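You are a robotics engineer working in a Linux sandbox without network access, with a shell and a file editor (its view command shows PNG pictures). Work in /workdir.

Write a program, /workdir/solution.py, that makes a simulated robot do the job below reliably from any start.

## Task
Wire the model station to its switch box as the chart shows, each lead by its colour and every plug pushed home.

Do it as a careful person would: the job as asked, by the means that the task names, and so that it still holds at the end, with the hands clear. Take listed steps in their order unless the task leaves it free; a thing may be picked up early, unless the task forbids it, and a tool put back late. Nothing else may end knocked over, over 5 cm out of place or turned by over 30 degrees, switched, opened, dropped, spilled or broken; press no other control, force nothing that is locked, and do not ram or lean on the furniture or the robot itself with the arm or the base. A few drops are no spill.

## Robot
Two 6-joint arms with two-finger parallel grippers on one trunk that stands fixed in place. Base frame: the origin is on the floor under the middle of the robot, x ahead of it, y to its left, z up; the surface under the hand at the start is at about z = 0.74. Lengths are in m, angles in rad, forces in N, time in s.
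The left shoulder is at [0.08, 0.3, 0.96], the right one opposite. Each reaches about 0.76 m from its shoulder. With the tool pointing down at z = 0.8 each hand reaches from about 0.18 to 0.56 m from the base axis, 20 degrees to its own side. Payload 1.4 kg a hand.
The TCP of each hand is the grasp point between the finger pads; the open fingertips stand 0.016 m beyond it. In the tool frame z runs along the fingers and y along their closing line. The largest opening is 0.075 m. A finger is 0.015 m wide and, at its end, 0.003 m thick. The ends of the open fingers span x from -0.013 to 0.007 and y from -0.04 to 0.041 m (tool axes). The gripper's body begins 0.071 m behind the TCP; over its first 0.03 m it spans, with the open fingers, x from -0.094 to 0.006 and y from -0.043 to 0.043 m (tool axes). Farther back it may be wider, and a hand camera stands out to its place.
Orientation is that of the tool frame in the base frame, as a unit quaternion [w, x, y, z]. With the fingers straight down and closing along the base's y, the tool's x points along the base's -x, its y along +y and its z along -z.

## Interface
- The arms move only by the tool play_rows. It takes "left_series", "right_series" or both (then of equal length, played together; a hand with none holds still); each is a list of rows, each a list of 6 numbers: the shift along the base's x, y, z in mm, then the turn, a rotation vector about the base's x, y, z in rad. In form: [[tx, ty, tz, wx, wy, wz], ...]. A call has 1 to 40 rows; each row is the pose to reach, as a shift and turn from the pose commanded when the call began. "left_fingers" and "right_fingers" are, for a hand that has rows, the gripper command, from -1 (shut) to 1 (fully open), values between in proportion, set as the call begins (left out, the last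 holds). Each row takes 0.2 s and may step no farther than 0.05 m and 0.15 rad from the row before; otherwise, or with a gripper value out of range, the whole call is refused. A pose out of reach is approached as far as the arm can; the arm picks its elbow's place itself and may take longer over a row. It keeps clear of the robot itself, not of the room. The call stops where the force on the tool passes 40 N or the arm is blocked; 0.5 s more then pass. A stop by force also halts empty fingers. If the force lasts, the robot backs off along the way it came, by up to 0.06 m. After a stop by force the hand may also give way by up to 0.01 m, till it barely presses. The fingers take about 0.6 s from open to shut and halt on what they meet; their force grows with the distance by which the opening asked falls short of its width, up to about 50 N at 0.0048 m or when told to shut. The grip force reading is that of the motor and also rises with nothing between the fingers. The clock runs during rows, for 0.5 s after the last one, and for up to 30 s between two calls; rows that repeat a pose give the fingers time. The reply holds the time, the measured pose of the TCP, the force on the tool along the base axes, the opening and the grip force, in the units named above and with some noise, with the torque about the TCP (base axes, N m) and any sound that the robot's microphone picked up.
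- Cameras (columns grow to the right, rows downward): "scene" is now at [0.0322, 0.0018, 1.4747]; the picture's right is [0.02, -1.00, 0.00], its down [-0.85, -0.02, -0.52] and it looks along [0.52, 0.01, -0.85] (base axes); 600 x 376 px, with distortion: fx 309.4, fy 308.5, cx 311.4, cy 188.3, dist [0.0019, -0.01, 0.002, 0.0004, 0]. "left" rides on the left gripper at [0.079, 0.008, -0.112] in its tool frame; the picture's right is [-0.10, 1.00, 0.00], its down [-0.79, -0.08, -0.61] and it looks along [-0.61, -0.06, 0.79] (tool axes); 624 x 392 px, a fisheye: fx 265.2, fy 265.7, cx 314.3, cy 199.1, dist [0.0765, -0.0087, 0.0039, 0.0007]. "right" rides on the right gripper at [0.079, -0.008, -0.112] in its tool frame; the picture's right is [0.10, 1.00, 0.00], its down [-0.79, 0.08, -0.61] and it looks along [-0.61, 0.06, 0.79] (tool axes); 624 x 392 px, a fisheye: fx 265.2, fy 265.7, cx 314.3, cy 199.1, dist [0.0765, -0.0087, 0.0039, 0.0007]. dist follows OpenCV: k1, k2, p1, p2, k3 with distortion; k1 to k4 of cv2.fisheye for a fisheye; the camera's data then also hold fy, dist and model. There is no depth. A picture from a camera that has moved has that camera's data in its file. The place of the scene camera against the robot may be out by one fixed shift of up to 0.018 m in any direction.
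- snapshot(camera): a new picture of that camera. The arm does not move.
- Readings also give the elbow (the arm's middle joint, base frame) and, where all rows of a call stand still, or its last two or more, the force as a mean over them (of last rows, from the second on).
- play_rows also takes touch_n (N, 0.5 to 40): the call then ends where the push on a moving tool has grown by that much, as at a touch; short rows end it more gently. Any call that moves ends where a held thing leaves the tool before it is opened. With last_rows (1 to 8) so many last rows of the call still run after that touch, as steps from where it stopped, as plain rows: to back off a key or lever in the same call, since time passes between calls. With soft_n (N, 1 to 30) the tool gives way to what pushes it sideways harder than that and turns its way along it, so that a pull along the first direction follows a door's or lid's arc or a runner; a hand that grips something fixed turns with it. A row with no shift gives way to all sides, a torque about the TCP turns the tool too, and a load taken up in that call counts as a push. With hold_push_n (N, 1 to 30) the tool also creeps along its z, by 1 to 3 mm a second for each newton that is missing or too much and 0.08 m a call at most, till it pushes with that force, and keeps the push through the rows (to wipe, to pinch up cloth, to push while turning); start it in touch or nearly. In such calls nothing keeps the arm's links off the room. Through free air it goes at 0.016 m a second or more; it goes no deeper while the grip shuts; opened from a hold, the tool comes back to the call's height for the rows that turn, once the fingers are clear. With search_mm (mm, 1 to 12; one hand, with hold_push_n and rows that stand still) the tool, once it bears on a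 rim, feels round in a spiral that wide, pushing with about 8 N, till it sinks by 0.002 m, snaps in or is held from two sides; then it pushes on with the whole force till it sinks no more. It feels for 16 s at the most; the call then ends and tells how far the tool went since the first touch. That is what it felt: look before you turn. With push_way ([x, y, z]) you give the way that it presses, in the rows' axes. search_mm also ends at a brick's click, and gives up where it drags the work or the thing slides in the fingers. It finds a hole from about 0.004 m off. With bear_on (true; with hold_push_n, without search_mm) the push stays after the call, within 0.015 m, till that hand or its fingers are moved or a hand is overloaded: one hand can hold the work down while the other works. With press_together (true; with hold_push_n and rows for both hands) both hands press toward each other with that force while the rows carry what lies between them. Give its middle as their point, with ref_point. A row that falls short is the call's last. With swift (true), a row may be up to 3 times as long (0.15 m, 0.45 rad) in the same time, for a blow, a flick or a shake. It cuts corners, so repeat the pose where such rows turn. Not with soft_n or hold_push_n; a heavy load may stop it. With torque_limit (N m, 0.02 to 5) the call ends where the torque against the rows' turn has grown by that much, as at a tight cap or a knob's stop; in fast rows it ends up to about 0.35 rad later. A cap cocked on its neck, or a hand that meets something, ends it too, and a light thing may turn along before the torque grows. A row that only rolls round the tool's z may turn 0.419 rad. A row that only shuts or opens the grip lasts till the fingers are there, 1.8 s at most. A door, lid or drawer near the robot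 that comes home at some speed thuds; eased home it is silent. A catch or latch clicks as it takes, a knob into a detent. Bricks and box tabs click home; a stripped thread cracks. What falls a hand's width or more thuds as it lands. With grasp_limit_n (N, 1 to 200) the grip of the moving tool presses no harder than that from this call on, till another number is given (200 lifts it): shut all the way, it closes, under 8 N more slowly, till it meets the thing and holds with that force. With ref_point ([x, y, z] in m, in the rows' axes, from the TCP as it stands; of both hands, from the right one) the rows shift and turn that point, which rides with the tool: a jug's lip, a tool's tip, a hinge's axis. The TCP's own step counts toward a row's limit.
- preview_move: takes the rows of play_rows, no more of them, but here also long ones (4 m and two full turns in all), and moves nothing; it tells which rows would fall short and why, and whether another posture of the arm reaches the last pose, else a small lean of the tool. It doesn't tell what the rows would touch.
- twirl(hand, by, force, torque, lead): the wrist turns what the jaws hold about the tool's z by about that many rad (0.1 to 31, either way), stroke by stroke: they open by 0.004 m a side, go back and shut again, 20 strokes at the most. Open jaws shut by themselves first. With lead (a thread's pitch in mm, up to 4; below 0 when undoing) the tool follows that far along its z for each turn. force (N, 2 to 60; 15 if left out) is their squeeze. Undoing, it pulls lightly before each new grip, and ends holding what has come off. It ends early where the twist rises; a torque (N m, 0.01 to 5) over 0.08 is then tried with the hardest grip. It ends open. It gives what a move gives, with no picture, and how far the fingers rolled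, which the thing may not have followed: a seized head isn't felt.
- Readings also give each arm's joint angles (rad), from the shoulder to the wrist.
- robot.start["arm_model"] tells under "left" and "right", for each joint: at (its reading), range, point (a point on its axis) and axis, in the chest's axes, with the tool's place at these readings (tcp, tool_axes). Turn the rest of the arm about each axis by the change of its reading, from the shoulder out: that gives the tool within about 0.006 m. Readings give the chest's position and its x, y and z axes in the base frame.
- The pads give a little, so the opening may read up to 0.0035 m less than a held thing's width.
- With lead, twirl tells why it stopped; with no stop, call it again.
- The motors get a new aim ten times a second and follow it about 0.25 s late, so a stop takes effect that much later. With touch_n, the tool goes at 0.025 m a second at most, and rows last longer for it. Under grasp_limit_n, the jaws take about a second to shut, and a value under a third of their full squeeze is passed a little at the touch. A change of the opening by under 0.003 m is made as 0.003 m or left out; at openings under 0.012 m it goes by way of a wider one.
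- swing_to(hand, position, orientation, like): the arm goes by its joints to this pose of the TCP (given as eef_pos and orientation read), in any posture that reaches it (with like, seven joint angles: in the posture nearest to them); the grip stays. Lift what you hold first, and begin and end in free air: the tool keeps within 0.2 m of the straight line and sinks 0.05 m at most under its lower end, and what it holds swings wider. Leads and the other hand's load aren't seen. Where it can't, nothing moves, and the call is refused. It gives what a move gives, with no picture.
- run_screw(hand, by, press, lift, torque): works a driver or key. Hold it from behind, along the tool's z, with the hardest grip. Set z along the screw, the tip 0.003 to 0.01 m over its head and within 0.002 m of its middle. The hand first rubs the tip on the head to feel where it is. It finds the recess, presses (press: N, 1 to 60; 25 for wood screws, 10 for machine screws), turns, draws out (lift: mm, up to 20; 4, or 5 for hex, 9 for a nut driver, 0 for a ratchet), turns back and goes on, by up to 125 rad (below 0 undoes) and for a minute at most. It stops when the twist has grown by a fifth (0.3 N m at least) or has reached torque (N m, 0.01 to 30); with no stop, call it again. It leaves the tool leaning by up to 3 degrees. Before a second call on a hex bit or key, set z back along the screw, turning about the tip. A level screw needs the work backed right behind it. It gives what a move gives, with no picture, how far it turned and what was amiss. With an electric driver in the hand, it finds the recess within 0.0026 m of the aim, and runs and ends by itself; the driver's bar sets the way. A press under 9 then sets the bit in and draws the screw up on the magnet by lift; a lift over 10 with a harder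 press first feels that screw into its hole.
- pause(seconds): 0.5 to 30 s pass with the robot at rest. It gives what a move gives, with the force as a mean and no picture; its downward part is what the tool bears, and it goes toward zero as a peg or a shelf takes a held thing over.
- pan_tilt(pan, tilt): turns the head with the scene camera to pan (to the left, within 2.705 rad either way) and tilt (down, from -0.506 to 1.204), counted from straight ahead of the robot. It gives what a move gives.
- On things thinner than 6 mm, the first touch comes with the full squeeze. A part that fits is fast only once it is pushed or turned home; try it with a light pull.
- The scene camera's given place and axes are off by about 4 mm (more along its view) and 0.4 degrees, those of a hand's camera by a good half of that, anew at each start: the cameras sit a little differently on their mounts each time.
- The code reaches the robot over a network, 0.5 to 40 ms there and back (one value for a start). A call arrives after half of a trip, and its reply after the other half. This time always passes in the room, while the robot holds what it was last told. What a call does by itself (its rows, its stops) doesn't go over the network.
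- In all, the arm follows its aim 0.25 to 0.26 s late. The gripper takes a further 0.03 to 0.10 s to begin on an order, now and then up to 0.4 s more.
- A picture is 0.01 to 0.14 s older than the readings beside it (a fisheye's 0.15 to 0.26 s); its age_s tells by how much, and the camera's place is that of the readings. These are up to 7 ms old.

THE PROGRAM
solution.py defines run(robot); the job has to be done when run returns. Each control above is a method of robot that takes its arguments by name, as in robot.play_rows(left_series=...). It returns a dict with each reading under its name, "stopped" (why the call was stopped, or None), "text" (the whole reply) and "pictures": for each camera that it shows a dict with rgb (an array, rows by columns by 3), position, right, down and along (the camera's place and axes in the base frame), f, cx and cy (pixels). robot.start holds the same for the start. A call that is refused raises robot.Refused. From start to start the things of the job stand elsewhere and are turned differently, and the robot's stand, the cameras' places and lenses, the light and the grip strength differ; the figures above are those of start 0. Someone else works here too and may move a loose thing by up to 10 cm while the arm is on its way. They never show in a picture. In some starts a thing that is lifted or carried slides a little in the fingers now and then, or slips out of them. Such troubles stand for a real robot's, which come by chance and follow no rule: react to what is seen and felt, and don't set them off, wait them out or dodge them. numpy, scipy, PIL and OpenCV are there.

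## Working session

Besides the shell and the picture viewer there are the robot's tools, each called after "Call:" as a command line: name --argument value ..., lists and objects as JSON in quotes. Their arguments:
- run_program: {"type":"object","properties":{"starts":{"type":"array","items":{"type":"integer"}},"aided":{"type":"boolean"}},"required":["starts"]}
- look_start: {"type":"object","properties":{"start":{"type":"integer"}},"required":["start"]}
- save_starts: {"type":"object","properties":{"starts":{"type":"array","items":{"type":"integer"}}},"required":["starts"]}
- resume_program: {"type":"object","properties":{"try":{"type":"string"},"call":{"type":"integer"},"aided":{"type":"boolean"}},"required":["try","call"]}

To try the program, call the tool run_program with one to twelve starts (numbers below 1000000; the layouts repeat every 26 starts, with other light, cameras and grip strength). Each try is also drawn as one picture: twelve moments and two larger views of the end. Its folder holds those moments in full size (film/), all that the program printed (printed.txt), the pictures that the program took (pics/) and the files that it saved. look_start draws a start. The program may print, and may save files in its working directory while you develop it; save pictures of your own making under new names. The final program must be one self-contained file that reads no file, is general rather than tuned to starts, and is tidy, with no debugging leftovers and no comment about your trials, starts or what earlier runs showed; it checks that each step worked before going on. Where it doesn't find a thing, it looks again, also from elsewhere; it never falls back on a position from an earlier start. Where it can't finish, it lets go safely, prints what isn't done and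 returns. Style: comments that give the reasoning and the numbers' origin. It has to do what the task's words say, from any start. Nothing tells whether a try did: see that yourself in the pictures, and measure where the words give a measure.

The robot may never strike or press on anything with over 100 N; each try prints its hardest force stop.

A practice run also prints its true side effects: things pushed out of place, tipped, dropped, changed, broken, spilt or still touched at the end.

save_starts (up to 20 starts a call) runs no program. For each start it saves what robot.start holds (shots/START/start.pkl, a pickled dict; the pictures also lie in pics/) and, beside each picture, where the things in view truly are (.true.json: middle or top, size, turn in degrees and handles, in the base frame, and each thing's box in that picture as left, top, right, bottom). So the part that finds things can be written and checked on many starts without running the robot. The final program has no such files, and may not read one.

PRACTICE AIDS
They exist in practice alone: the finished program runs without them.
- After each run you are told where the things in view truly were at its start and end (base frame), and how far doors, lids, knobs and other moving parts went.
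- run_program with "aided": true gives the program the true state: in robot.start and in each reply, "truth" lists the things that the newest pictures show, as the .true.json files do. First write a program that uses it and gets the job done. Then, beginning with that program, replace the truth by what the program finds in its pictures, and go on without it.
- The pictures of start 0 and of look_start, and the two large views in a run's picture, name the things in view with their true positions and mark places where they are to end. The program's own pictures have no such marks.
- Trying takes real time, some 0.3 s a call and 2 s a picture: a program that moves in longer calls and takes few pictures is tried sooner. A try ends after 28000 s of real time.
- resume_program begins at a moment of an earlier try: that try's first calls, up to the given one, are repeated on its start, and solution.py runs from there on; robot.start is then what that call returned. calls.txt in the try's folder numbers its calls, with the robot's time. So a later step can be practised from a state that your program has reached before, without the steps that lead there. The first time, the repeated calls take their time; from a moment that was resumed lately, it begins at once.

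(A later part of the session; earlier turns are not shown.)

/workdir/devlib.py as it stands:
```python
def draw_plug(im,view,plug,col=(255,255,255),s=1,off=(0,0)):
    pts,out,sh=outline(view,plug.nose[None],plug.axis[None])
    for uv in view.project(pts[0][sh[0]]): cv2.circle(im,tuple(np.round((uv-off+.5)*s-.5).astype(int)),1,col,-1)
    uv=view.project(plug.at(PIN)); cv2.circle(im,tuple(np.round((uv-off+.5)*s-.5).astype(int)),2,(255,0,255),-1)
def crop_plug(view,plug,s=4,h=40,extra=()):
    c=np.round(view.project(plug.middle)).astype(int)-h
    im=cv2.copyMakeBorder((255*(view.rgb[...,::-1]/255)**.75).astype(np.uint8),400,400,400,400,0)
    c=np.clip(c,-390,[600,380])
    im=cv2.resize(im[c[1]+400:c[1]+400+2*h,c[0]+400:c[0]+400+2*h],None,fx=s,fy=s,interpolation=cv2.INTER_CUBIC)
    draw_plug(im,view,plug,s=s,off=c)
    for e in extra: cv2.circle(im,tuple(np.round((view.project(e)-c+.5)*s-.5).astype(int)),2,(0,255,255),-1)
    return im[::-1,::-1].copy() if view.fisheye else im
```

```bash
cd /workdir; cat src/e_job.py src/y_dev.py src/z_rec.py
```

```text
# ---------------------------------------------------------------- the job

# The chart: each lead's socket on the box and on the station, counted from the left and from 0.
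WIRING = {"red": (0, 1), "yellow": (1, 0), "green": (2, 4), "blue": (3, 2), "orange": (4, 6), "black": (5, 3),
          "purple": (6, 5)}
TILT = rad(35)  # more would put the hand's camera on the table, less the fingers' sloping front on the socket
PAD = np.array([0.001, 0.0, 0.011])  # the middle of the pads at a lying plug's height, in the tool frame
OPENING = 0.028  # 8 mm to each side of a plug, and still clear of a neighbour 40 mm away
CORD = 0.25  # m from a plug's tail to its twin's, less some slack


class Grip:
    """How a hand takes a plug: its tilt, its lean, and its heading against the plug's."""

    def __init__(self, arm, tilt, lean, skew):
        self.arm, self.tilt, self.lean, self.skew = arm, tilt, lean, skew
        self.reversed = abs(skew) > np.pi / 2
        self.fit_to_plug = not self.reversed and tilt > rad(29)
        # A skewed plug needs more room between the fingers.
        self.opening = OPENING + 0.02 * abs(np.sin(skew))

    def pose(self, plug):
        """With the pads around the plug's middle and the lowest fingertip on what the plug lies on."""
        R = tool_axes(plug.yaw + self.skew, self.tilt, self.lean)
        p = plug.middle - R @ PAD
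        p[2] += plug.middle[2] - RADIUS - np.vstack(self.arm.fingers((p, R), self.opening))[:, 2].min()
        return p, R


class Job:
    def __init__(self, robot):
        self.robot = robot
        self.arms = [Arm(robot, "left"), Arm(robot, "right")]
        self.rig = Rig(self.arms)
        self.units = (self.rig.box, self.rig.station)
        self.seated = set()  # of (colour, 0 for the box or 1 for the station)
        self.loose = {colour: [] for colour in WIRING}  # where free plugs were last seen
        self.tints, self.parked = {}, set()
        self.ground = lattice(np.array([0.1, -0.75, TABLE]), np.array([0.003, 0, 0]), np.array([0, 0.003, 0]), 250, 500)
        self.litter = np.full(self.ground.shape[:2], 0.5, np.float32)  # 0 is bare table, 1 anything else

    # ------------------------------------------------------------ moving

    def home(self, colour, end):
        """The plug as it sits when it is pushed home."""
        unit_ = self.units[end]
        return Plug(unit_.socket(WIRING[colour][end]), heading(unit_.pose[2]))

    def clearance(self, arm, p, R, gap=OPENING):
        """How near the hand comes to anything but the table under its fingertips."""
        fingers = np.vstack(arm.fingers((p, R), gap))
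        fingers = np.vstack([fingers, (fingers + np.roll(fingers, 2, 0)) / 2])
        body = np.array([[x, y, z] for x in (-0.094, 0.006) for y in (-0.043, 0, 0.043) for z in (-0.071, -0.11)])
        camera = np.array([[0.079, 0.008 * arm.sign, -0.112], [0.04, 0, -0.12]])
        points = np.vstack([fingers, np.vstack([body, camera]) @ R.T + p])
        radius = np.r_[np.zeros(len(points) - 2), 0.027, 0.027]
        gaps = [self.rig.distance(points) - radius, (points[:, 2] - TABLE - radius)[len(fingers):]]
        for place in self.seated:
            line = self.home(*place).at(-np.linspace(0, BODY + CONE, 5))
            gaps.append(np.linalg.norm(points[:, None] - line, axis=-1).min(1) - radius - RADIUS)
        return min(gap.min() for gap in gaps)

    def park(self, arm):
        """Out to its own side, where it hides nothing and leaves the other arm room."""
        if arm not in self.parked:
            self.travel(arm, np.array([0.27, 0.45 * arm.sign, 1.0]), tool_axes(0, 0))
            self.parked.add(arm)

    def travel(self, arm, p, R, over=0.09, via=(), **options):
        """Up, across at the lowest height that clears the rig, and down."""
        other = self.arms[arm is self.arms[0]]
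        if arm in self.parked and other not in self.parked:
            self.park(other)
        self.parked.discard(arm)
        arm.rest = (np.zeros(3), np.eye(3))
        p0, R0 = arm.pose()
        goal = arm.angles(p, R)
        if goal is None:
            raise Setback("out of reach")
        stops = [p0, *via, p]
        for height in TABLE + np.arange(over, 0.28, 0.03):
            route = [(np.r_[at[:2], max(at[2], height)], arm.pose(arm.q + (goal - arm.q) * k / (len(stops) - 1))[1])
                     for k, at in enumerate(stops)]
            route = [pose for pose in route if arm.room(*pose) > 0]
            commands = arm.path([(p0 + 0.02 * UP, R0)] * bool(p0[2] < height - 0.03 and arm.room(p0 + 0.02 * UP, R0) > 0)
                                + route + [(p, R)])
            poses = [arm.pose(q) for q in commands]
            # Only the way across is checked: both ends were chosen with the clearance that they can have.
            if all(self.clearance(arm, *pose) > 0.015 for pose in poses
                   if min(np.linalg.norm((pose[0] - end)[:2]) for end in (p0, p)) > 0.015):
                break
        arm.move(commands, hold=2, **options)

    # ------------------------------------------------------------ seeing

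    def look(self, arm, learn=True):
        view = arm.snapshot()
        view.tracked = self.rig.track(arm, view, learn=learn)
        tint = table_colour(view, self.rig)
        view.table = self.tints[arm] = self.tints[arm] if tint is None else tint
        SEEN(self, arm, view)
        return view

    def calibrate(self):
        """Finds the rig with the head, then shows it to each hand's camera from several sides."""
        for arm in self.arms:
            arm.go([(np.array([0.27, 0.45 * arm.sign, 1.0]), tool_axes(0, 0))], opening=OPENING)
            self.parked.add(arm)
        for pan, tilt in ((0, 1.0), (0, 0.85), (0.25, 1.0), (-0.25, 1.0)):
            self.robot.pan_tilt(pan=pan, tilt=tilt)
            pose, score = self.rig.locate(View(self.robot.snapshot(camera="scene")["pictures"]["scene"]))
            NOTE("rig", pose, score)
            if score > 0.6:
                break
        else:
            raise Setback("the station is not in sight")
        self.rig.set(pose)
        # Places against the box and the hand's heading and tilt; the first ones show both rows of sockets whole.
        stands = [(-0.02, 0.02, 0.15, 0, 33), (-0.04, 0.10, 0.12, -15, 33), (-0.05, 0.0, 0.09, 0, 35),
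                  (0.02, 0.08, 0.10, 10, 33), (0.02, 0.17, 0.13, -45, 25), (-0.06, 0.2, 0.11, -50, 15)]
        for arm in self.arms:
            good = 0
            for x, y, z, yaw, tilt in stands * 2:
                p, R = self.rig.box.world([x, y * arm.sign, z]), tool_axes(rad(yaw * arm.sign), rad(tilt))
                if good < len(stands) and arm.room(p, R) > 0.05:
                    self.travel(arm, p, R)
                    view = arm.snapshot()
                    if (self.rig.track if good else self.rig.lock)(arm, view):
                        good += 1
                        self.rig.gather(view)
                        tint = table_colour(view, self.rig)
                        self.tints[arm] = self.tints.get(arm) if tint is None else tint
                    NOTE("cal", arm.side, good, getattr(view, "fit", None))
            if good < 3:
                raise Setback(f"the {arm.side} camera does not find the sockets")
        self.rig.learn()

    def spot(self, view, colour, around=None, size=0.7):
        """The free plugs of a colour in a picture, which also update the memory of them."""
        around = view.p + view.R[:, 2] * (view.p[2] - TABLE) / max(-view.R[2, 2], 0.6) if around is None else around

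        def useful(points):
            rays = points - view.p
            # Flatter than 25 degrees or farther than 0.42 m, a plug is too few pixels to judge.
            sharp = (rays[..., 2] < -0.42 * np.linalg.norm(rays, axis=-1)) & (np.linalg.norm(rays, axis=-1) < 0.42)
            return sharp & ~self.rig.hides(view, points) & (np.abs(points - around)[..., :2].max(-1) < size / 2)

        plugs = [plug for plug in spot_plugs(view, colour, around[:2] - size / 2, (size, size), keep=useful)
                 if plug.score > 0.5]
        for end in (0, 1):
            if (colour, end) in self.seated:
                ray = unit(self.home(colour, end).middle - view.p)
                plugs = [plug for plug in plugs if np.linalg.norm(np.cross(plug.middle - view.p, ray)) > 0.016]
        old = [plug for plug in self.loose[colour] if not (useful(plug.middle[None]) & view.sees(plug.middle[None]))[0]
               and all(np.linalg.norm(plug.middle - new.middle) > 0.02 for new in plugs)]
        self.loose[colour] = (plugs + old)[:2 - sum((colour, end) in self.seated for end in (0, 1))]
        NOTE("spot", colour, [(plug.middle, round(np.degrees(plug.yaw)), round(plug.score, 2)) for plug in plugs])
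        return plugs

    def map_litter(self, view):
        rays = unit(self.ground - view.p)
        seen = view.sees(self.ground) & (rays[..., 2] < -0.55) & ~self.rig.hides(view, self.ground)
        rgb = view.sample(cv2.GaussianBlur(view.rgb, (0, 0), 0.8), self.ground[seen]) / view.table
        # A shadow darkens all channels alike, and by less than half.
        strange = np.maximum(np.linalg.norm(rgb @ CHROMA.T, axis=-1) / 0.1 - 0.8, (0.6 - rgb.max(-1)) / 0.15)
        self.litter[seen] = np.clip(strange, 0, 1)

    def litter_at(self, points):
        return float(View.pick(self.litter, (points - self.ground[0, 0])[..., :2] / 0.003).mean())

    def overlook(self, spot, colours):
        """Looks down on a part of the table with the nearer hand."""
        arms = sorted(self.arms, key=lambda arm: -arm.sign * spot[1] - 0.1 * (arm not in self.parked))
        for tilt in rad([0, 12, 25, 38]):
            for arm in arms:
                for yaw in rad(np.array([-20, 10, -50]) * arm.sign):
                    R = tool_axes(yaw, tilt)
                    # The part of the picture that the fingers leave free lies about 15 degrees ahead of the tool.
                    camera = np.r_[spot[:2], TABLE] - 0.25 * heading(yaw, tilt + rad(15 - 90))
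                    p = camera - R @ [0.079, 0, -0.112]
                    if arm.room(p, R) > 0.05 and self.clearance(arm, p, R, 0.075) > 0.02:
                        self.travel(arm, p, R, opening=0.075)
                        view = self.look(arm)
                        self.map_litter(view)
                        for colour in colours:
                            self.spot(view, colour)
                        return

    def search(self, colours, near=None):
        """Goes over the table until the free plugs of these colours are found."""
        spots = [self.rig.box.world([x, y, 0]) for x, y in
                 [(-0.08, 0.27), (0.06, 0.32), (0.18, 0.33), (-0.15, 0.33), (-0.08, 0.0), (0.05, 0.0), (-0.17, 0.0),
                  (-0.08, -0.27), (0.06, -0.32), (0.18, -0.33), (-0.15, -0.33)]]
        if near is not None:
            spots = [near] + sorted(spots, key=lambda spot: np.linalg.norm(spot - near))
        for spot in spots:
            self.overlook(spot, colours)
            if near is not None and all(self.loose[colour] for colour in colours):
                return

    # ------------------------------------------------------------ planning

    def socket_axes(self, arm, held, target):
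        """Tool axes that line a held plug up with its socket and leave the arm room to push; None if there are none."""
        for lean in rad([0, 10, -10, 20, -20]):
            R = tool_axes(target.yaw, TILT, lean)
            R = rotm(np.cross(R @ held.axis, target.axis)) @ R
            p = target.nose - R @ held.nose
            q = arm.angles(p, R)
            if q is not None and arm.chain.room(q + arm.bracing(q, 24 * target.axis, target.nose)) > 0.03:
                return R
        return None

    def serves(self, grip, target):
        held = Plug(PAD, [-np.cos(grip.tilt), 0, np.sin(grip.tilt)])
        return grip.fit_to_plug and self.socket_axes(grip.arm, Plug(held.at(BODY / 2), held.axis), target) is not None

    def choose_grip(self, plug, target, limit=99):
        """The cheapest grip that an arm can take; one from which the plug must be laid down again costs more."""
        options = []
        for arm in self.arms:
            for tilt, cost in ((35, 0), (31, 0.4), (40, 0.5), (20, 0.3), (5, 0.5)):
                serves = self.serves(Grip(arm, rad(tilt), 0, 0), target)
                options += [(cost + 6 * (back or not serves) + (lean / 12) ** 2 + (skew / 22) ** 2
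                             + 0.5 * (arm in self.parked) - 0.3 * (arm.sign * plug.nose[1] > 0),
                             Grip(arm, rad(tilt), rad(lean), wrap(rad(skew + back))))
                            for lean in (0, 10, -10, 20, -20) for skew in range(-60, 61, 10) for back in (0, 180)]
        for cost, grip in sorted(options, key=lambda option: option[0]):
            if cost > limit:
                break
            p, R = grip.pose(plug)
            if (grip.arm.room(p, R) > 0.06 and grip.arm.room(p + 0.03 * UP, R) > 0.02
                    and self.clearance(grip.arm, p, R, grip.opening) > 0.003):
                return cost, grip
        return 99, None

    def crowding(self, plug):
        """Share of the fingers' landing places beside a plug that something else covers."""
        side = np.cross(UP, plug.axis)
        return self.litter_at(np.array([plug.at(-along) + side * across for along in np.arange(0, 0.027, 0.003)
                                        for across in (-0.017, -0.014, -0.011, 0.011, 0.014, 0.017)]))

    def anchor(self, colour):
        """Where the cord is held by a plug that is already home, or None."""
        return next((self.home(colour, end).at(-BODY - CONE) for end in (0, 1) if (colour, end) in self.seated), None)

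    # ------------------------------------------------------------ handling

    def pick(self, colour, plug, grip):
        """Takes a plug off the table and returns its pose in the tool frame."""
        arm = grip.arm
        p, R = grip.pose(plug)
        height = next(h for h in (0.09, 0.07, 0.05, 0.03) if h < 0.04 or arm.room(p + h * UP, R) > 0.02)
        self.travel(arm, p + height * UP, R, opening=grip.opening)
        first = self.look(arm)
        # Someone may have moved it by 0.1 m meanwhile.
        found = [new for new in self.spot(first, colour, plug.middle, 0.28)
                 if np.linalg.norm(new.middle - plug.middle) < 0.02 and new.axis @ plug.axis > 0.95]
        if not found:
            raise Setback("the plug is not where it was")
        plug = found[0]
        p, R = grip.pose(plug)
        arm.go([(p + 0.022 * UP, R)], hold=2)
        # The second, flatter view also tells the plug's height.
        plug = fit_plug([first, self.look(arm)], colour, plug, (0.002, 0.002, 0.001, 0.05, 0.02), (0.02, 0.02, 0.004, 0.3, 0.05))
        NOTE("plug", plug.middle, plug.axis, plug.score, self.truth(colour))
        if plug.score < 0.4:
            raise Setback("the plug is not where it was")
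        p, R = grip.pose(plug)
        arm.stroke(p + 0.016 * UP, R, -UP, within=0.0012)
        arm.press(p, R, -3 * UP, PAD)
        NOTE("down", (arm.pose()[0] - p) * 1000, arm.force)
        self.look(arm, learn=False)
        arm.play([arm.command], opening=0, hold=5)
        p, R = arm.pose()
        level = unit(np.cross(R[:, 1], UP))
        axis = level * np.sign(level @ plug.axis) + plug.axis[2] * UP
        held = Plug(plug.middle + axis * BODY / 2, axis).seen_from(p, R)
        held.nose[1] = 0
        self.loose[colour] = [other for other in self.loose[colour] if np.linalg.norm(other.middle - plug.middle) > 0.02]
        self.check_grip(arm)
        arm.go([(p + 0.03 * UP, R)], hold=2, step=0.02)
        self.check_grip(arm)
        view = self.look(arm)
        new = find_nose(view, held.moved(*arm.pose()), 0.006).seen_from(*arm.pose())
        NOTE("held", held.nose, held.axis, new.nose, new.score, arm.gap, self.truth(colour))
        HELD(self, arm, view, colour, held, "lifted")
        return held

    @staticmethod
    def check_grip(arm):
        # The 12 mm body reads 10.8 mm in the soft pads; its tail or a cord reads far less, a cord beside it more.
        if not 0.0097 < arm.gap < 0.0122:
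            raise Setback(f"the fingers do not hold the plug by its body ({arm.gap} m)")

    def let_go(self, arm):
        """Opens the fingers a little and lifts them straight off."""
        arm.play([arm.command], opening=0.024, hold=4)
        p, R = arm.pose()
        rise = next((h for h in (0.04, 0.02) if arm.room(p + h * UP, R) > 0), 0.0)
        arm.go([(p + rise * UP - (0.04 - rise) * R[:, 2], R)], step=0.02)

    def lay_down(self, arm, colour, held, target):
        """Lays the held plug on bare table, in front of the box or beside it, where a better grip can be taken."""
        now, anchor = held.moved(*arm.pose()), self.anchor(colour)
        tilt = np.arctan2(held.axis[2] * -np.sign(held.axis[0]), abs(held.axis[0]))
        back = np.pi * (held.axis[0] > 0)
        options = []
        for x in np.arange(-0.16, 0.07, 0.03):
            for y in np.arange(-0.36, 0.37, 0.04):
                for yaw in rad(np.arange(-120, 121, 30)):
                    plug = Plug(self.rig.box.world([x, y, RADIUS]), heading(yaw))
                    line = plug.at(np.arange(-0.05, 0.025, 0.006))
                    if self.rig.distance(line).min() > 0.02 and (
                            anchor is None or np.linalg.norm(plug.at(-BODY - CONE) - anchor) < CORD - 0.05):
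                        side = np.cross(UP, plug.axis)
                        litter = self.litter_at(line[:, None] + np.arange(-0.024, 0.025, 0.004)[:, None] * side)
                        options.append((20 * litter + 3 * np.linalg.norm(plug.nose - now.nose) + 0.4 * abs(yaw)
                                        + 3 * np.linalg.norm(plug.nose - target.nose), plug))
        possible = []
        for cost, plug in sorted(options, key=lambda option: option[0]):
            R = tool_axes(plug.yaw + back, tilt)
            p = plug.nose - R @ held.nose
            if min(arm.room(p, R), arm.room(p + 0.06 * UP, R)) > 0.05 and self.clearance(arm, p, R) > 0.01:
                possible.append((cost + min(self.choose_grip(plug, target, 2)[0], 8), plug, p, R))
                if possible[-1][0] < cost + 1.5 or len(possible) > 60:
                    break
        if not possible:
            raise Setback("no place to lay the plug down")
        cost, plug, p, R = min(possible, key=lambda option: option[0])
        NOTE("lay", plug.middle, np.degrees(plug.yaw), cost)
        self.travel(arm, p + 0.02 * UP, R, over=0.06, via=self.detour(arm, p))
        self.look(arm)
        arm.press(p, R, -1.5 * UP, PAD)
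        self.let_go(arm)
        self.loose[colour] = [plug]

    def detour(self, arm, goal):
        """A stop off the box's corner, so that what trails from the hand is not dragged against the rig."""
        start, end = self.rig.box.local(arm.pose()[0]), self.rig.box.local(goal)
        if start[0] > -0.04 and abs(start[1]) > 0.17 and abs(end[1]) < abs(start[1]) - 0.05 and end[0] < 0:
            return [self.rig.box.world([-0.09, start[1], 0.05])]
        return []

    def insert(self, arm, colour, held, end):
        """Feels for the face beside the socket, aims, and pushes the plug home."""
        target = self.home(colour, end)
        R = self.socket_axes(arm, held, target)
        if R is None:
            raise Setback("the socket is out of this grip's reach")
        side = R[:, 1]
        above = np.cross(target.axis, side)

        def pose(depth, aside=0.0, higher=0.0):
            """With the pin's tip so deep behind the face."""
            tip = self.home(colour, end).at(depth) + aside * side + higher * above
            return tip - R @ held.at(PIN), R

        def depth():
            return (held.moved(*arm.pose()).at(PIN) - self.home(colour, end).nose) @ target.axis

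        def tip():
            return (self.units[end].local(held.moved(*arm.pose()).at(PIN)) - self.units[end].local(self.home(colour, end).nose)) * 1000

        # 15 mm aside, the plug's rim shows against the plain face and not against the gold ring.
        aside = 0.015 * (arm.sign if (3 - WIRING[colour][end]) * arm.sign < 3 else -arm.sign)
        p, _ = pose(-0.022, aside)
        self.travel(arm, p, R, over=0.085 + 0.02 * end, via=self.detour(arm, p))
        self.check_grip(arm)
        self.look(arm)
        arm.stroke(*pose(-0.006, aside), target.axis, within=0.0015)
        arm.press(*pose(0.002, aside), 5 * target.axis, held.at(PIN))
        NOTE("touch", tip(), arm.force)
        felt, rest = held.moved(*arm.pose()).at(PIN), arm.rest
        view = self.look(arm, learn=False)
        HELD(self, arm, view, colour, held, "touch")
        seen = find_nose(view, held.moved(*arm.pose()), 0.006)
        # The picture gives the nose's direction; the touch puts it one pin's length before the face.
        ray = seen.nose - view.p
        seen.nose = view.p + ray * ((self.home(colour, end).at(-PIN) - view.p) @ target.axis) / (ray @ target.axis)
        seen = seen.seen_from(*arm.pose())
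        NOTE("nose", held.nose, seen.nose, seen.score, view.tracked, self.truth(colour))
        held, arm.rest = seen, rest
        give = depth()  # what the arm's spring adds to the reading under this push
        arm.move([arm.angles(*pose(-0.008, aside), arm.q) + arm.lead], step=0.008)
        for across, higher in ((0, 0), (0, 1.6), (0, -1.6), (1.6, 0), (-1.6, 0), (0, 3.2), (0, -3.2),
                               (1.6, 1.8), (-1.6, 1.8), (1.6, -1.8), (-1.6, -1.8)):
            offset = (across / 1000, higher / 1000)
            if across == higher == 0:
                arm.go([pose(-0.008)], hold=2, step=0.01)
                view = self.look(arm)
                HELD(self, arm, view, colour, held, "aim")
            arm.stroke(*pose(-0.002, *offset), target.axis)
            self.check_grip(arm)
            before = tip()
            arm.sounds = ""
            arm.press(*pose(0.002, *offset), 5 * target.axis, held.at(PIN))
            NOTE("poke", offset, before, tip(), give * 1000, arm.force, arm.sounds)
            if depth() > give + 0.0018:
                break
            arm.move([arm.angles(*pose(-0.008, *offset), arm.q) + arm.lead], step=0.008)
        else:
            raise Setback("the pin does not find the hole")
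        offset = [(held.moved(*arm.pose()).at(PIN) - target.nose) @ way for way in (side, above)]
        for force in (8, 11, 14, 17, 19.5, 22):
            if "snap" in arm.sounds:
                break
            ok = arm.press(*pose(min(depth() + 0.002, PIN + 0.001), *offset), force * target.axis, held.at(PIN))
            NOTE("push", force, tip(), arm.force, arm.sounds)
            if not ok:
                break
        snapped = "snap" in arm.sounds
        arm.move([arm.angles(*pose(min(depth(), PIN) + 0.002, *offset), arm.q) + arm.lead], step=0.015, hold=2)
        view = self.look(arm, learn=False)
        HELD(self, arm, view, colour, held, "home")
        NOTE("home", tip(), arm.gap, self.truth(colour))
        self.let_go(arm)
        if not snapped:
            raise Setback("the plug did not snap home")
        self.seated.add((colour, end))

    def advance(self, colour):
        """One handling of a lead: a plug goes into its socket, or to a better place."""
        end = int((colour, 0) in self.seated)
        target = self.home(colour, end)
        if not self.loose[colour]:
            self.search([colour], self.anchor(colour) if end else target.nose)
        if not self.loose[colour]:
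            raise Setback("no free plug in sight")
        options = [(*self.choose_grip(plug, target), plug) for plug in self.loose[colour]]
        cost, grip, plug = min(options, key=lambda option: option[0] + 20 * self.crowding(option[2]))
        if grip is None:
            self.loose[colour] = []
            raise Setback("the plug cannot be reached")
        NOTE("grip", colour, end, grip.arm.side, np.degrees([grip.tilt, grip.lean, grip.skew]), cost, self.crowding(plug))
        try:
            held = self.pick(colour, plug, grip)
            if self.serves(grip, target):
                self.insert(grip.arm, colour, held, end)
                # The other plug has been dragged along.
                last, self.loose[colour] = self.loose[colour], []
                if not end:
                    anchor = self.anchor(colour)
                    away = (last[0].middle if last else plug.middle) - anchor
                    self.search([colour], anchor + away * min(1, 0.24 / np.linalg.norm(away)))
            else:
                self.lay_down(grip.arm, colour, held, target)
        except Setback:
            if grip.arm.gap < 0.02:
                self.let_go(grip.arm)
            raise

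    def run(self):
        self.calibrate()
        self.search(list(WIRING))
        tries = dict.fromkeys(WIRING, 0)
        while True:
            todo = [colour for colour in WIRING if (colour, 1) not in self.seated and tries[colour] < 7]
            if not todo:
                break
            # A begun lead is finished first; then near ones, which clears the way, unless another lies across them.
            colour = min(todo, key=lambda colour: -10 * ((colour, 0) in self.seated or tries[colour] > 0) + sum(
                plug.nose[0] + 3 * self.crowding(plug) for plug in (self.loose[colour] * 2)[:2]) + 3 * (not self.loose[colour]))
            tries[colour] += 1
            try:
                self.advance(colour)
            except Setback as setback:
                print(f"!{colour} lead: {setback}", self.arms[0].reply["time_s"], len(self.robot.calls))
        for arm in self.arms:
            self.park(arm)
        print("!seated", len(self.seated), tries)


def run(robot):
    Job(robot).run()


LOG = []
def TRACE(arm, q):
    LOG.append(("move", arm.side, q.copy(), arm.q.copy(), len(arm.robot.calls) - 1))
    r = arm.reply
    if r["stopped"] or "out of reach" in r["text"]:
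        print("STOP", len(arm.robot.calls), [l for l in r["text"].split("\n") if "stopped" in l or "reach" in l])
def SEEN(job, arm, v):
    v.call = len(job.robot.calls) - 1
    LOG.append(("view", "", arm.side, v.call, v.p, v.R, arm.pose(), arm.gap, v.table, job.robot.last.get("truth"), job.rig.state, v.tracked, getattr(v, "fit", None)))
def HELD(job, arm, v, colour, held, tag):
    LOG.append(("held", tag, colour, v.call, held.nose.copy(), held.axis.copy()))
def NOTE(*a):
    def f(x):
        if isinstance(x, (float, np.floating)): return "%.4g" % x
        if isinstance(x, (list, tuple)): return "(" + " ".join(f(y) for y in x) + ")"
        if isinstance(x, np.ndarray): return "[" + " ".join(("%.4f" if np.abs(x).max() < 1.001 else "%.1f") % y for y in x) + "]"
        return str(x)
    print(len(_REC[0].calls), *[f(x) for x in a], flush=True)
def _truth(job, colour):
    return [(np.array(t["centre"]), t["tilt"]) for t in job.robot.last.get("truth") or [] if colour + " plug" in t["name"]] or ""
Job.truth = _truth
_REC = []


import pickle as _pk, traceback as _tb
np.set_printoptions(precision=4, suppress=True, linewidth=200)
class _Rec:
    def __init__(s, robot):
        s.robot, s.calls, s.start, s.Refused = robot, [], robot.start, robot.Refused
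    def __getattr__(s, name):
        def call(**k):
            r = getattr(s.robot, name)(**k)
            d = dict(r)
            if d.get("pictures"):
                d["pictures"] = {c: {**p, "rgb": cv2.imencode(".png", np.asarray(p["rgb"], np.uint8))[1]} for c, p in d["pictures"].items()}
            s.calls.append((name, k, d))
            if name == 'snapshot': s.last = r
            return r
        return call
_run = run
def run(robot):
    rec = _Rec(robot); _REC.append(rec)
    import sys, io
    out, sys.stdout = sys.stdout, open("dev.txt", "w")
    try:
        _run(rec)
    except Exception:
        print(_tb.format_exc()); raise
    finally:
        sys.stdout.close(); sys.stdout = out
        print("".join(l for l in open("dev.txt") if l.startswith("!"))[-600:])
        _pk.dump((dict(robot.start), rec.calls, globals().get("LOG")), open("log.pkl", "wb"))
```

```bash
cd /workdir; cat dv.py t25.py t24.py mont.py; ls runs; ls runs/012*; ls runs/012*/pics | head
```

```text
import pickle,time,sys,json,glob
from mont import *
for f in ('a_geom','b_arm','c_rig','d_plug'): exec(open(f'src/{f}.py').read())
exec(open('devlib.py').read())
np.set_printoptions(precision=4,suppress=True,linewidth=200)
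def load(run):
    d=sorted(glob.glob(f'runs/{run}*'))[-1]
    st,C,L=pickle.load(open(d+'/log.pkl','rb'))
    return st,C,L
def picture(C,i):
    (c,p),=C[i][2]['pictures'].items()
    return {**p,'rgb':cv2.imdecode(p['rgb'],1)}
def logview(C,l):
    v=View(picture(C,l[3])); v.p,v.R=l[4],l[5]; v.table=l[8]; v.tag=l[1]; v.hand=l[6]; v.gap=l[7]; v.truth=l[9]; v.state=l[10]; return v
def zoom(view,pt,s=6,h=30,pts=(),w=None,gamma=.7):
    w=w or h
    c=np.round(view.project(pt)).astype(int)-[w,h]
    im=cv2.copyMakeBorder((255*(view.rgb[...,::-1]/255)**gamma).astype(np.uint8),400,400,400,400,0)
    c=np.clip(c,-390,[600,380])
    im=cv2.resize(im[c[1]+400:c[1]+400+2*h,c[0]+400:c[0]+400+2*w],None,fx=s,fy=s,interpolation=cv2.INTER_CUBIC)
    for e in pts: cv2.circle(im,tuple(np.round((view.project(e)-c+.5)*s-.5).astype(int)),2,(0,255,255),-1)
    return im[::-1,::-1].copy() if view.fisheye else im
from dv import *
st,C,L=load(sys.argv[1])
I=[int(x) for x in sys.argv[2:]]
ims=[];lab=[]
for i in I:
    while C[i-1][0]!='snapshot': i+=1
    p=picture(C,i-1); im=(255*(p['rgb'][...,::-1]/255)**.75).astype(np.uint8)
    ims.append(im[::-1,::-1][70:].copy() if p.get('model')=='fisheye' else im); lab.append(i)
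mont(ims,'v/a.png',3 if len(I)>4 else 2,0.8 if len(I)>4 else 1.1,labels=lab)
from dv import *
st,C,L=load('012')
class F: start=st
A={s:Arm(F,s) for s in('left','right')}
M=[l for l in L if l[0]=='move']
def show(a,b):
    last=None
    for m in M:
        if a<=m[4]+1<=b:
            ch=A[m[1]].chain; p,R=ch.pose(m[3]); pc,Rc=ch.pose(m[2])
            print(m[4]+1,len(C[m[4]][1][m[1]+'_series']),'lag',((m[2]-m[3])*1000).round(1),'dq',((m[3]-last)*1000).round(1) if last is not None else '', 'p',(p*1000).round(1),C[m[4]][2][m[1]+'_force'])
            last=m[3]
show(187,200); print(); show(487,505); print(); show(96,108)
import sys, cv2, numpy as np
def mont(files, out, cols=2, scale=1.0, crop=None, labels=None):
    ims=[]
    for i,f in enumerate(files):
        im=cv2.imread(f) if isinstance(f,str) else f
        if crop: im=im[crop[1]:crop[3],crop[0]:crop[2]]
        if scale!=1: im=cv2.resize(im,None,fx=scale,fy=scale,interpolation=cv2.INTER_CUBIC if scale>1 else cv2.INTER_AREA)
        im=im.copy()
        if labels: cv2.putText(im,str(labels[i]),(3,14),0,0.5,(0,255,255),1)
        ims.append(im)
    h=max(i.shape[0] for i in ims); w=max(i.shape[1] for i in ims)
    rows=(len(ims)+cols-1)//cols
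    M=np.zeros((rows*h,cols*w,3),np.uint8)
    for k,im in enumerate(ims):
        M[k//cols*h:k//cols*h+im.shape[0],k%cols*w:k%cols*w+im.shape[1]]=im
    cv2.imwrite(out,M)
003_start4
004_start4
005_start1
005_start3
005_start4
005_start9
006_start21
007_start21
008_start21
009_start4
010_start4
011_start4
012_start4
calls.txt
dev.txt
film
film.png
log.pkl
pics
printed.txt
solution.py
000_left.json
000_left.png
000_right.json
000_right.png
000_scene.json
000_scene.png
004_scene.json
004_scene.png
007_left.json
007_left.png
```

```bash
cd /workdir; cut -c1-230 runs/012_start4/dev.txt | grep -v " spot " | head -150
```

```text
4 rig [0.5400 0.0024 -0.0100] 0.93
6 cal left 1 (22 22 0.3748)
8 cal left 2 (20 20 0.2922)
10 cal left 3 (18 18 0.3051)
12 cal left 4 (20 20 0.3644)
14 cal left 5 (7 7 0.232)
16 cal left 6 (7 7 0.2122)
19 cal right 1 (22 22 0.2814)
21 cal right 2 (20 20 0.2348)
23 cal right 3 (19 19 0.2494)
25 cal right 4 (20 20 0.26)
27 cal right 4 None
29 cal right 5 (7 7 0.304)
31 cal right 6 (22 22 0.3155)
55 grip red 0 left [35.0 0.0 0.0] 0.2 0.03074
60 plug [0.3506 0.1679 0.7455] [-0.3937 -0.9191 0.0162] 0.8595 (([0.3440 0.1660 0.7460] 90) ([0.3810 0.1500 0.7460] 90))
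64 down [1.2 0.4 1.6] [0.8 0.4 5.7]
68 held [-0.0081 0.0000 0.0204] [-0.8281 0.0000 0.5605] [-0.0081 -0.0002 0.0204] 0.5865 0.0108 (([0.3440 0.1640 0.7740] 90) ([0.3810 0.1500 0.7460] 90))
72 touch [0.8 -16.5 1.0] [-7.5 0.1 2.6]
73 nose [-0.0081 0.0000 0.0204] [-0.0086 -0.0006 0.0214] 0.3681 True (([0.3950 0.1090 0.7580] 89) ([0.3840 0.1150 0.7460] 90))
78 poke (0 0) [-2.1 -0.5 -0.1] [5.3 0.3 0.5] 1.812 [-5.6 -0.5 0.5] 
79 push 8 [11.5 0.1 1.1] [-8.9 0.5 -0.6] 
80 push 11 [17.0 0.3 1.2] [-11.2 -1.2 1.9] : snap
82 home [13.7 -0.4 -0.4] 0.0108 (([0.4090 0.1260 0.7580] 89) ([0.3850 0.1260 0.7460] 90))
86 grip red 1 left [35.0 0.0 0.0] -0.3 0.0896
90 plug [0.3858 0.1289 0.7487] [0.8464 -0.5317 0.0298] 0.7694 (([0.4090 0.1260 0.7580] 89) ([0.3850 0.1260 0.7460] 90))
95 down [-0.8185 0.1086 0.1596] [-0.7 1.0 5.2]
99 held [-0.0100 0.0000 0.0193] [-0.8351 -0.0001 0.5501] [-0.0091 0.0003 0.0205] 0.5297 0.0108 (([0.4090 0.1260 0.7590] 88) ([0.3670 0.1280 0.7620] 86))
106 touch [-89.7 9.6 -27.1] [-24.4 -2.6 12.9]
107 nose [-0.0100 0.0000 0.0193] [-0.0816 -0.0054 0.1239] 0.4627 True (([0.4090 0.1260 0.7590] 88) ([0.4090 0.1350 0.7780] 84))
115 poke (0 0) [-23.8 -2.0 -33.9] [-9.6 -1.4 -28.0] 2.838 [-1.1 -1.8 -20.7] 
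121 poke (0 0.0016) [-21.5 -1.2 -29.1] [-8.4 -0.5 -24.0] 2.838 [-1.9 -2.2 -18.9] 
127 poke (0 -0.0016) [-20.8 -0.3 -26.2] [-5.3 -0.0 -20.3] 2.838 [-2.2 -0.7 -17.1] 
133 poke (0.0016 0) [-20.6 1.2 -25.8] [-5.7 -0.7 -19.5] 2.838 [1.8 -5.0 -18.4] 
139 poke (-0.0016 0) [-19.6 -0.1 -25.6] [-6.6 -0.8 -19.0] 2.838 [-1.3 -1.6 -17.1] 
145 poke (0 0.0032) [-20.6 -1.4 -22.9] [-6.0 -0.2 -16.8] 2.838 [-1.6 -1.0 -17.6] 
151 poke (0 -0.0032) [-15.5 -0.8 -18.7] [-0.4 1.1 -13.4] 2.838 [-3.3 -2.4 -13.5] 
157 poke (0.0016 0.0018) [-1.5 3.9 2.5] [38.9 -3.3 38.3] 2.838 [-1.0000 0.1000 -0.1000] 
158 push 8 [55.7 -0.5 73.0] [-3.3 0.7 -3.9] 
159 push 11 [64.2 1.7 80.4] [-5.0 0.4 -6.7] 
160 push 14 [68.2 4.0 83.2] [-4.8 -0.4 -6.2] 
161 push 17 [73.4 8.7 85.5] [-6.1 -0.6 -9.4] 
162 push 19.5 [79.9 9.7 91.7] [-6.7 -1.1 -10.2] 
163 push 22 [83.4 12.7 94.8] [-7.4 0.4 -10.8] 
165 home [22.9 -4.2 44.4] 0.0108 (([0.4090 0.1260 0.7580] 89) ([0.4060 0.1250 0.8860] 106))
!red lead: the plug did not snap home 315.6 167
169 grip red 1 left [35.0 0.0 0.0] -0.3 0.0008388
173 plug [0.3862 0.0638 0.7464] [0.7434 -0.6685 0.0214] 0.9412 (([0.4090 0.1260 0.7580] 90) ([0.3820 0.0610 0.7460] 90))
176 down [0.5 -0.7 2.0] [-0.1 0.8 5.0]
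180 held [-0.0062 0.0000 0.0193] [-0.8272 -0.0000 0.5618] [-0.0061 0.0002 0.0196] 0.6102 0.0112 (([0.4090 0.1260 0.7580] 90) ([0.3800 0.0620 0.7740] 90))
185 touch [1.3 16.1 -0.5] [-6.9 0.3 0.5]
186 nose [-0.0062 0.0000 0.0193] [-0.0075 -0.0018 0.0179] 0.5537 True (([0.4090 0.1260 0.7580] 90) ([0.5000 0.1400 0.7970] 88))
194 poke (0 0) [-0.9228 -0.3407 0.9176] [1.9 1.1 -0.8] 1.523 [-6.0 1.0 0.0] 
200 poke (0 0.0016) [-3.0 -0.6 1.4] [5.7 0.4 3.6] 1.523 [-4.6 0.2 0.1] 
201 push 8 [11.0 0.8 4.2] [-8.8 1.2 -0.7] 
202 push 11 [13.3 1.2 4.4] [-13.0 0.8 1.1] 
203 push 14 [15.2 1.1 4.9] [-16.9 1.9 -0.1] 
204 push 17 [15.9 1.4 5.1] [-17.8 0.8 1.6] 
205 push 19.5 [16.6 1.6 5.6] [-20.9 1.3 0.5] 
206 push 22 [18.5 1.7 6.0] [-21.4 0.0 1.5] 
208 home [11.3 -2.3 2.7] 0.0112 (([0.4090 0.1260 0.7580] 90) ([0.5110 0.1240 0.7990] 88))
!red lead: the plug did not snap home 386.7 210
!red lead: the plug cannot be reached 392.2 214
!red lead: the plug cannot be reached 396.0 216
!red lead: the plug cannot be reached 399.6 218
!red lead: the plug cannot be reached 403.2 220
220 grip orange 0 right [35.0 0.0 0.0] 0.2 0.04597
225 plug [0.3560 -0.2368 0.7460] [0.0140 0.9993 0.0343] 0.8289 (([0.3090 -0.2350 0.7460] 90) ([0.3490 -0.2350 0.7460] 90))
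230 down [-2.3 -0.1 2.0] [-1.2 -1.4 7.0]
234 held [-0.0083 0.0000 0.0200] [-0.8401 -0.0001 0.5424] [-0.0081 0.0021 0.0204] 0.7188 0.0108 (([0.3080 -0.2350 0.7460] 90) ([0.3470 -0.2360 0.7750] 90))
241 touch [2.1 -14.8 -0.1] [-6.1 -1.0 0.8]
242 nose [-0.0083 0.0000 0.0200] [-0.0082 0.0014 0.0208] 0.3114 True (([0.2900 -0.1620 0.7460] 90) ([0.3950 -0.0550 0.7570] 88))
250 poke (0 0) [-1.2 0.2 1.0] [3.7 -0.5 0.4] 2.409 [-5.7 -0.6 0.7] 
256 poke (0 0.0016) [-0.3 0.6 1.7] [5.7 -0.9 1.6] 2.409 [-3.7 -1.2 -1.5] 
257 push 8 [11.5 -1.0 1.5] [-7.6 -0.2 -0.6] 
258 push 11 [15.6 -0.9 1.9] [-11.4 -0.9 -2.1] 
259 push 14 [18.6 -0.9 2.1] [-13.7 0.4 -1.6] : snap
261 home [13.7 0.5 0.6] 0.0108 (([0.2910 -0.1600 0.7460] 90) ([0.4090 -0.0420 0.7590] 88))
265 grip orange 1 left [40.0 0.0 0.0] 1 0.0007677
270 plug [0.2971 -0.1610 0.7476] [-0.2740 -0.9595 0.0660] 0.7595 (([0.2910 -0.1600 0.7460] 90) ([0.4090 -0.0420 0.7580] 89))
273 down [0.6 -0.3 2.1] [1.3 -0.2 6.0]
277 held [-0.0074 0.0000 0.0206] [-0.8071 -0.0000 0.5904] [-0.0068 0.0001 0.0214] 0.4438 0.0108 (([0.2900 -0.1570 0.7700] 89) ([0.4090 -0.0420 0.7580] 89))
282 touch [5.2 16.0 -5.7] [-2.7 -3.4 0.3]
283 nose [-0.0074 0.0000 0.0206] [-0.0051 0.0002 0.0192] 0.4437 True (([0.5000 -0.1700 0.7910] 87) ([0.4090 -0.0420 0.7580] 90))
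291 poke (0 0) [-1.6 2.2 0.4] [4.7 1.3 -1.0] 2.571 [-3.3 -1.9 -0.1] 
292 push 8 [6.2 3.2 -0.6] [-14.8 7.3 3.7] 
293 push 11 [6.7 5.0 0.3] [-10.8 -1.5 2.3] 
294 push 14 [8.4 5.5 0.8] [-13.9 -1.4 2.9] 
295 push 17 [9.6 6.4 1.3] [-12.8 -4.1 3.3] 
!orange lead: out of reach 537.1 297
300 grip orange 1 right [35.0 0.0 0.0] -0.3 0.3283
!orange lead: the plug is not where it was 541.9 302
302 grip orange 1 right [35.0 0.0 10.0] -0.09339 0.4919
306 plug [0.4886 -0.1807 0.7491] [0.9115 -0.4073 -0.0565] 0.3574 (([0.4820 -0.1810 0.7530] 60) ([0.4090 -0.0420 0.7580] 90))
!orange lead: the plug is not where it was 541.9 306
306 grip orange 1 right [35.0 0.0 0.0] -0.3 0.3579
310 plug [0.4851 -0.1786 0.7520] [0.8908 -0.4544 0.0076] 0.619 (([0.4820 -0.1810 0.7530] 60) ([0.4090 -0.0420 0.7580] 90))
314 down [-0.4115 0.1601 -0.3948] [-1.0 -0.2 2.1]
318 held [-0.0075 0.0000 0.0180] [-0.8207 0.0002 0.5714] [-0.0085 0.0020 0.0165] 0.2821 0.0112 (([0.4820 -0.1780 0.7780] 60) ([0.4090 -0.0420 0.7580] 90))
323 touch [1.1 14.3 -0.3] [-5.5 -1.1 0.1]
324 nose [-0.0075 0.0000 0.0180] [-0.0089 0.0018 0.0171] 0.8508 True (([0.5030 -0.1710 0.7980] 59) ([0.4090 -0.0420 0.7580] 90))
332 poke (0 0) [-1.4 0.7 0.4] [1.9 0.3 -1.2] 1.742 [-5.4 0.0 0.9] 
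338 poke (0 0.0016) [-1.4 0.2 1.4] [2.1 -0.2 0.3] 1.742 [-6.7 -0.1 1.3] 
344 poke (0 -0.0016) [-2.3 0.5 -1.3] [1.9 -0.6 -3.9] 1.742 [-6.8 0.2 -0.4] 
350 poke (0.0016 0) [-2.0 2.0 -1.4] [1.9 1.1 0.6] 1.742 [-7.2 0.4 0.2] 
356 poke (-0.0016 0) [-1.8 -1.3 -0.7] [2.1 -1.9 -0.6] 1.742 [-5.2 -0.1 1.3] 
362 poke (0 0.0032) [-2.7 -0.4 2.1] [2.0 0.1 2.6] 1.742 [-6.6 0.4 0.1] 
368 poke (0 -0.0032) [-2.0 0.4 -2.4] [1.9 -0.4 -3.9] 1.742 [-5.4 -0.2 1.9] 
374 poke (0.0016 0.0018) [-2.6 0.6 2.7] [2.1 1.6 0.5] 1.742 [-5.1 0.3 0.4] 
378 poke (-0.0016 0.0018) [-2.3 -1.9 1.7] [2.0 -1.9 1.3] 1.742 [-5.7 0.2 0.6] 
384 poke (0.0016 -0.0018) [0.0 2.2 0.5] [2.0 1.7 -2.1] 1.742 [-5.1 0.2 1.4] 
390 poke (-0.0016 -0.0018) [-2.1 -1.7 -2.4] [2.0 -2.3 -1.8] 1.742 [-4.6 0.9 0.3] 
!orange lead: the pin does not find the hole 541.9 393
395 grip orange 1 right [35.0 0.0 0.0] -0.3 0.3671
399 plug [0.4873 -0.1884 0.7469] [0.9786 -0.1990 0.0525] 0.8252 (([0.4820 -0.1890 0.7470] 88) ([0.4090 -0.0420 0.7580] 90))
404 down [-1.7 -1.1 -0.1] [-1.7 0.1 4.5]
408 held [-0.0099 0.0000 0.0188] [-0.8480 0.0000 0.5300] [-0.0073 0.0009 0.0230] 0.09524 0.0108 (([0.4770 -0.1910 0.7720] 88) ([0.4090 -0.0420 0.7580] 90))
414 touch [2.4 13.6 -1.1] [-5.9 -0.2 1.1]
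415 nose [-0.0099 0.0000 0.0188] [-0.0091 0.0004 0.0195] 0.6014 True (([0.5000 -0.1700 0.7960] 85) ([0.4090 -0.0420 0.7580] 90))
423 poke (0 0) [-2.1 -0.5 -1.0] [5.9 -0.0 1.8] 2.025 [-4.9 -0.4 -0.3] 
424 push 8 [10.3 -0.1 2.2] [-9.4 -1.0 -3.0] 
425 push 11 [11.7 -0.1 2.2] [-16.8 -0.6 1.2] 
426 push 14 [12.4 -0.3 2.2] [-16.7 0.4 0.0] 
427 push 17 [13.6 -0.1 2.7] [-18.9 -0.1 -0.5] 
428 push 19.5 [14.2 -0.3 3.2] [-23.0 -0.2 -0.9] 
429 push 22 [14.9 -0.4 3.2] [-25.1 -0.5 0.0] 
431 home [8.6 0.1 0.4] 0.0108 (([0.5090 -0.1860 0.7990] 86) ([0.4090 -0.0420 0.7580] 90))
!orange lead: the plug did not snap home 541.9 433
!orange lead: the plug cannot be reached 541.9 435
435 grip black 0 right [35.0 0.0 0.0] -0.3 0.1458
439 plug [0.4403 -0.2491 0.7464] [-0.2157 0.9762 0.0227] 0.7762 
442 down [0.2829 -0.8916 -0.2364] [-0.9 -0.1 3.6]
446 held [-0.0097 0.0000 0.0180] [-0.8368 0.0000 0.5474] [-0.0094 0.0006 0.0185] 0.5731 0.0108 
451 touch [0.5 -14.7 -1.4] [-5.8 0.4 2.3]
452 nose [-0.0097 0.0000 0.0180] [-0.0102 0.0005 0.0201] 0.3416 True 
460 poke (0 0) [-1.1 0.9 -0.0] [6.6 -0.9 0.9] 1.995 [-3.6 -0.3 -1.7] 
461 push 8 [12.4 -1.1 0.9] [-8.1 -0.5 -2.2] 
462 push 11 [17.5 -0.8 1.2] [-12.6 -1.6 -1.0] : snap
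464 home [13.8 0.3 0.2] 0.0108 
468 grip black 1 right [35.0 0.0 0.0] -0.3 0.00314
472 plug [0.3829 -0.2321 0.7459] [0.6913 -0.7202 0.0590] 0.9026 
475 down [-0.5 0.3 1.2] [-1.8 -1.7 4.1]
479 held [-0.0092 0.0000 0.0192] [-0.8515 0.0000 0.5244] [-0.0090 0.0003 0.0196] 0.7936 0.0108 
484 touch [2.6 -16.3 -1.2] [-5.3 1.2 1.4]
485 nose [-0.0092 0.0000 0.0192] [-0.0087 0.0004 0.0200] 0.6174 True 
493 poke (0 0) [-1.5 -0.6 -1.4] [3.3 0.1 0.6] 2.566 [-5.8 -0.1 0.1] 
499 poke (0 0.0016) [-1.2 -1.1 2.7] [3.2 -0.3 -0.9] 2.566 [-4.4 0.9 0.7] 
505 poke (0 -0.0016) [-1.6 -0.3 -1.8] [3.4 -0.3 -0.7] 2.566 [-7.6 -2.4 0.3] 
511 poke (0.0016 0) [-2.9 1.3 -1.0] [3.2 1.1 -0.5] 2.566 [-7.0 -1.9 0.8] 
517 poke (-0.0016 0) [-2.5 -2.4 0.8] [7.4 -2.1 1.6] 2.566 [2.8 5.3 -0.3] 
```

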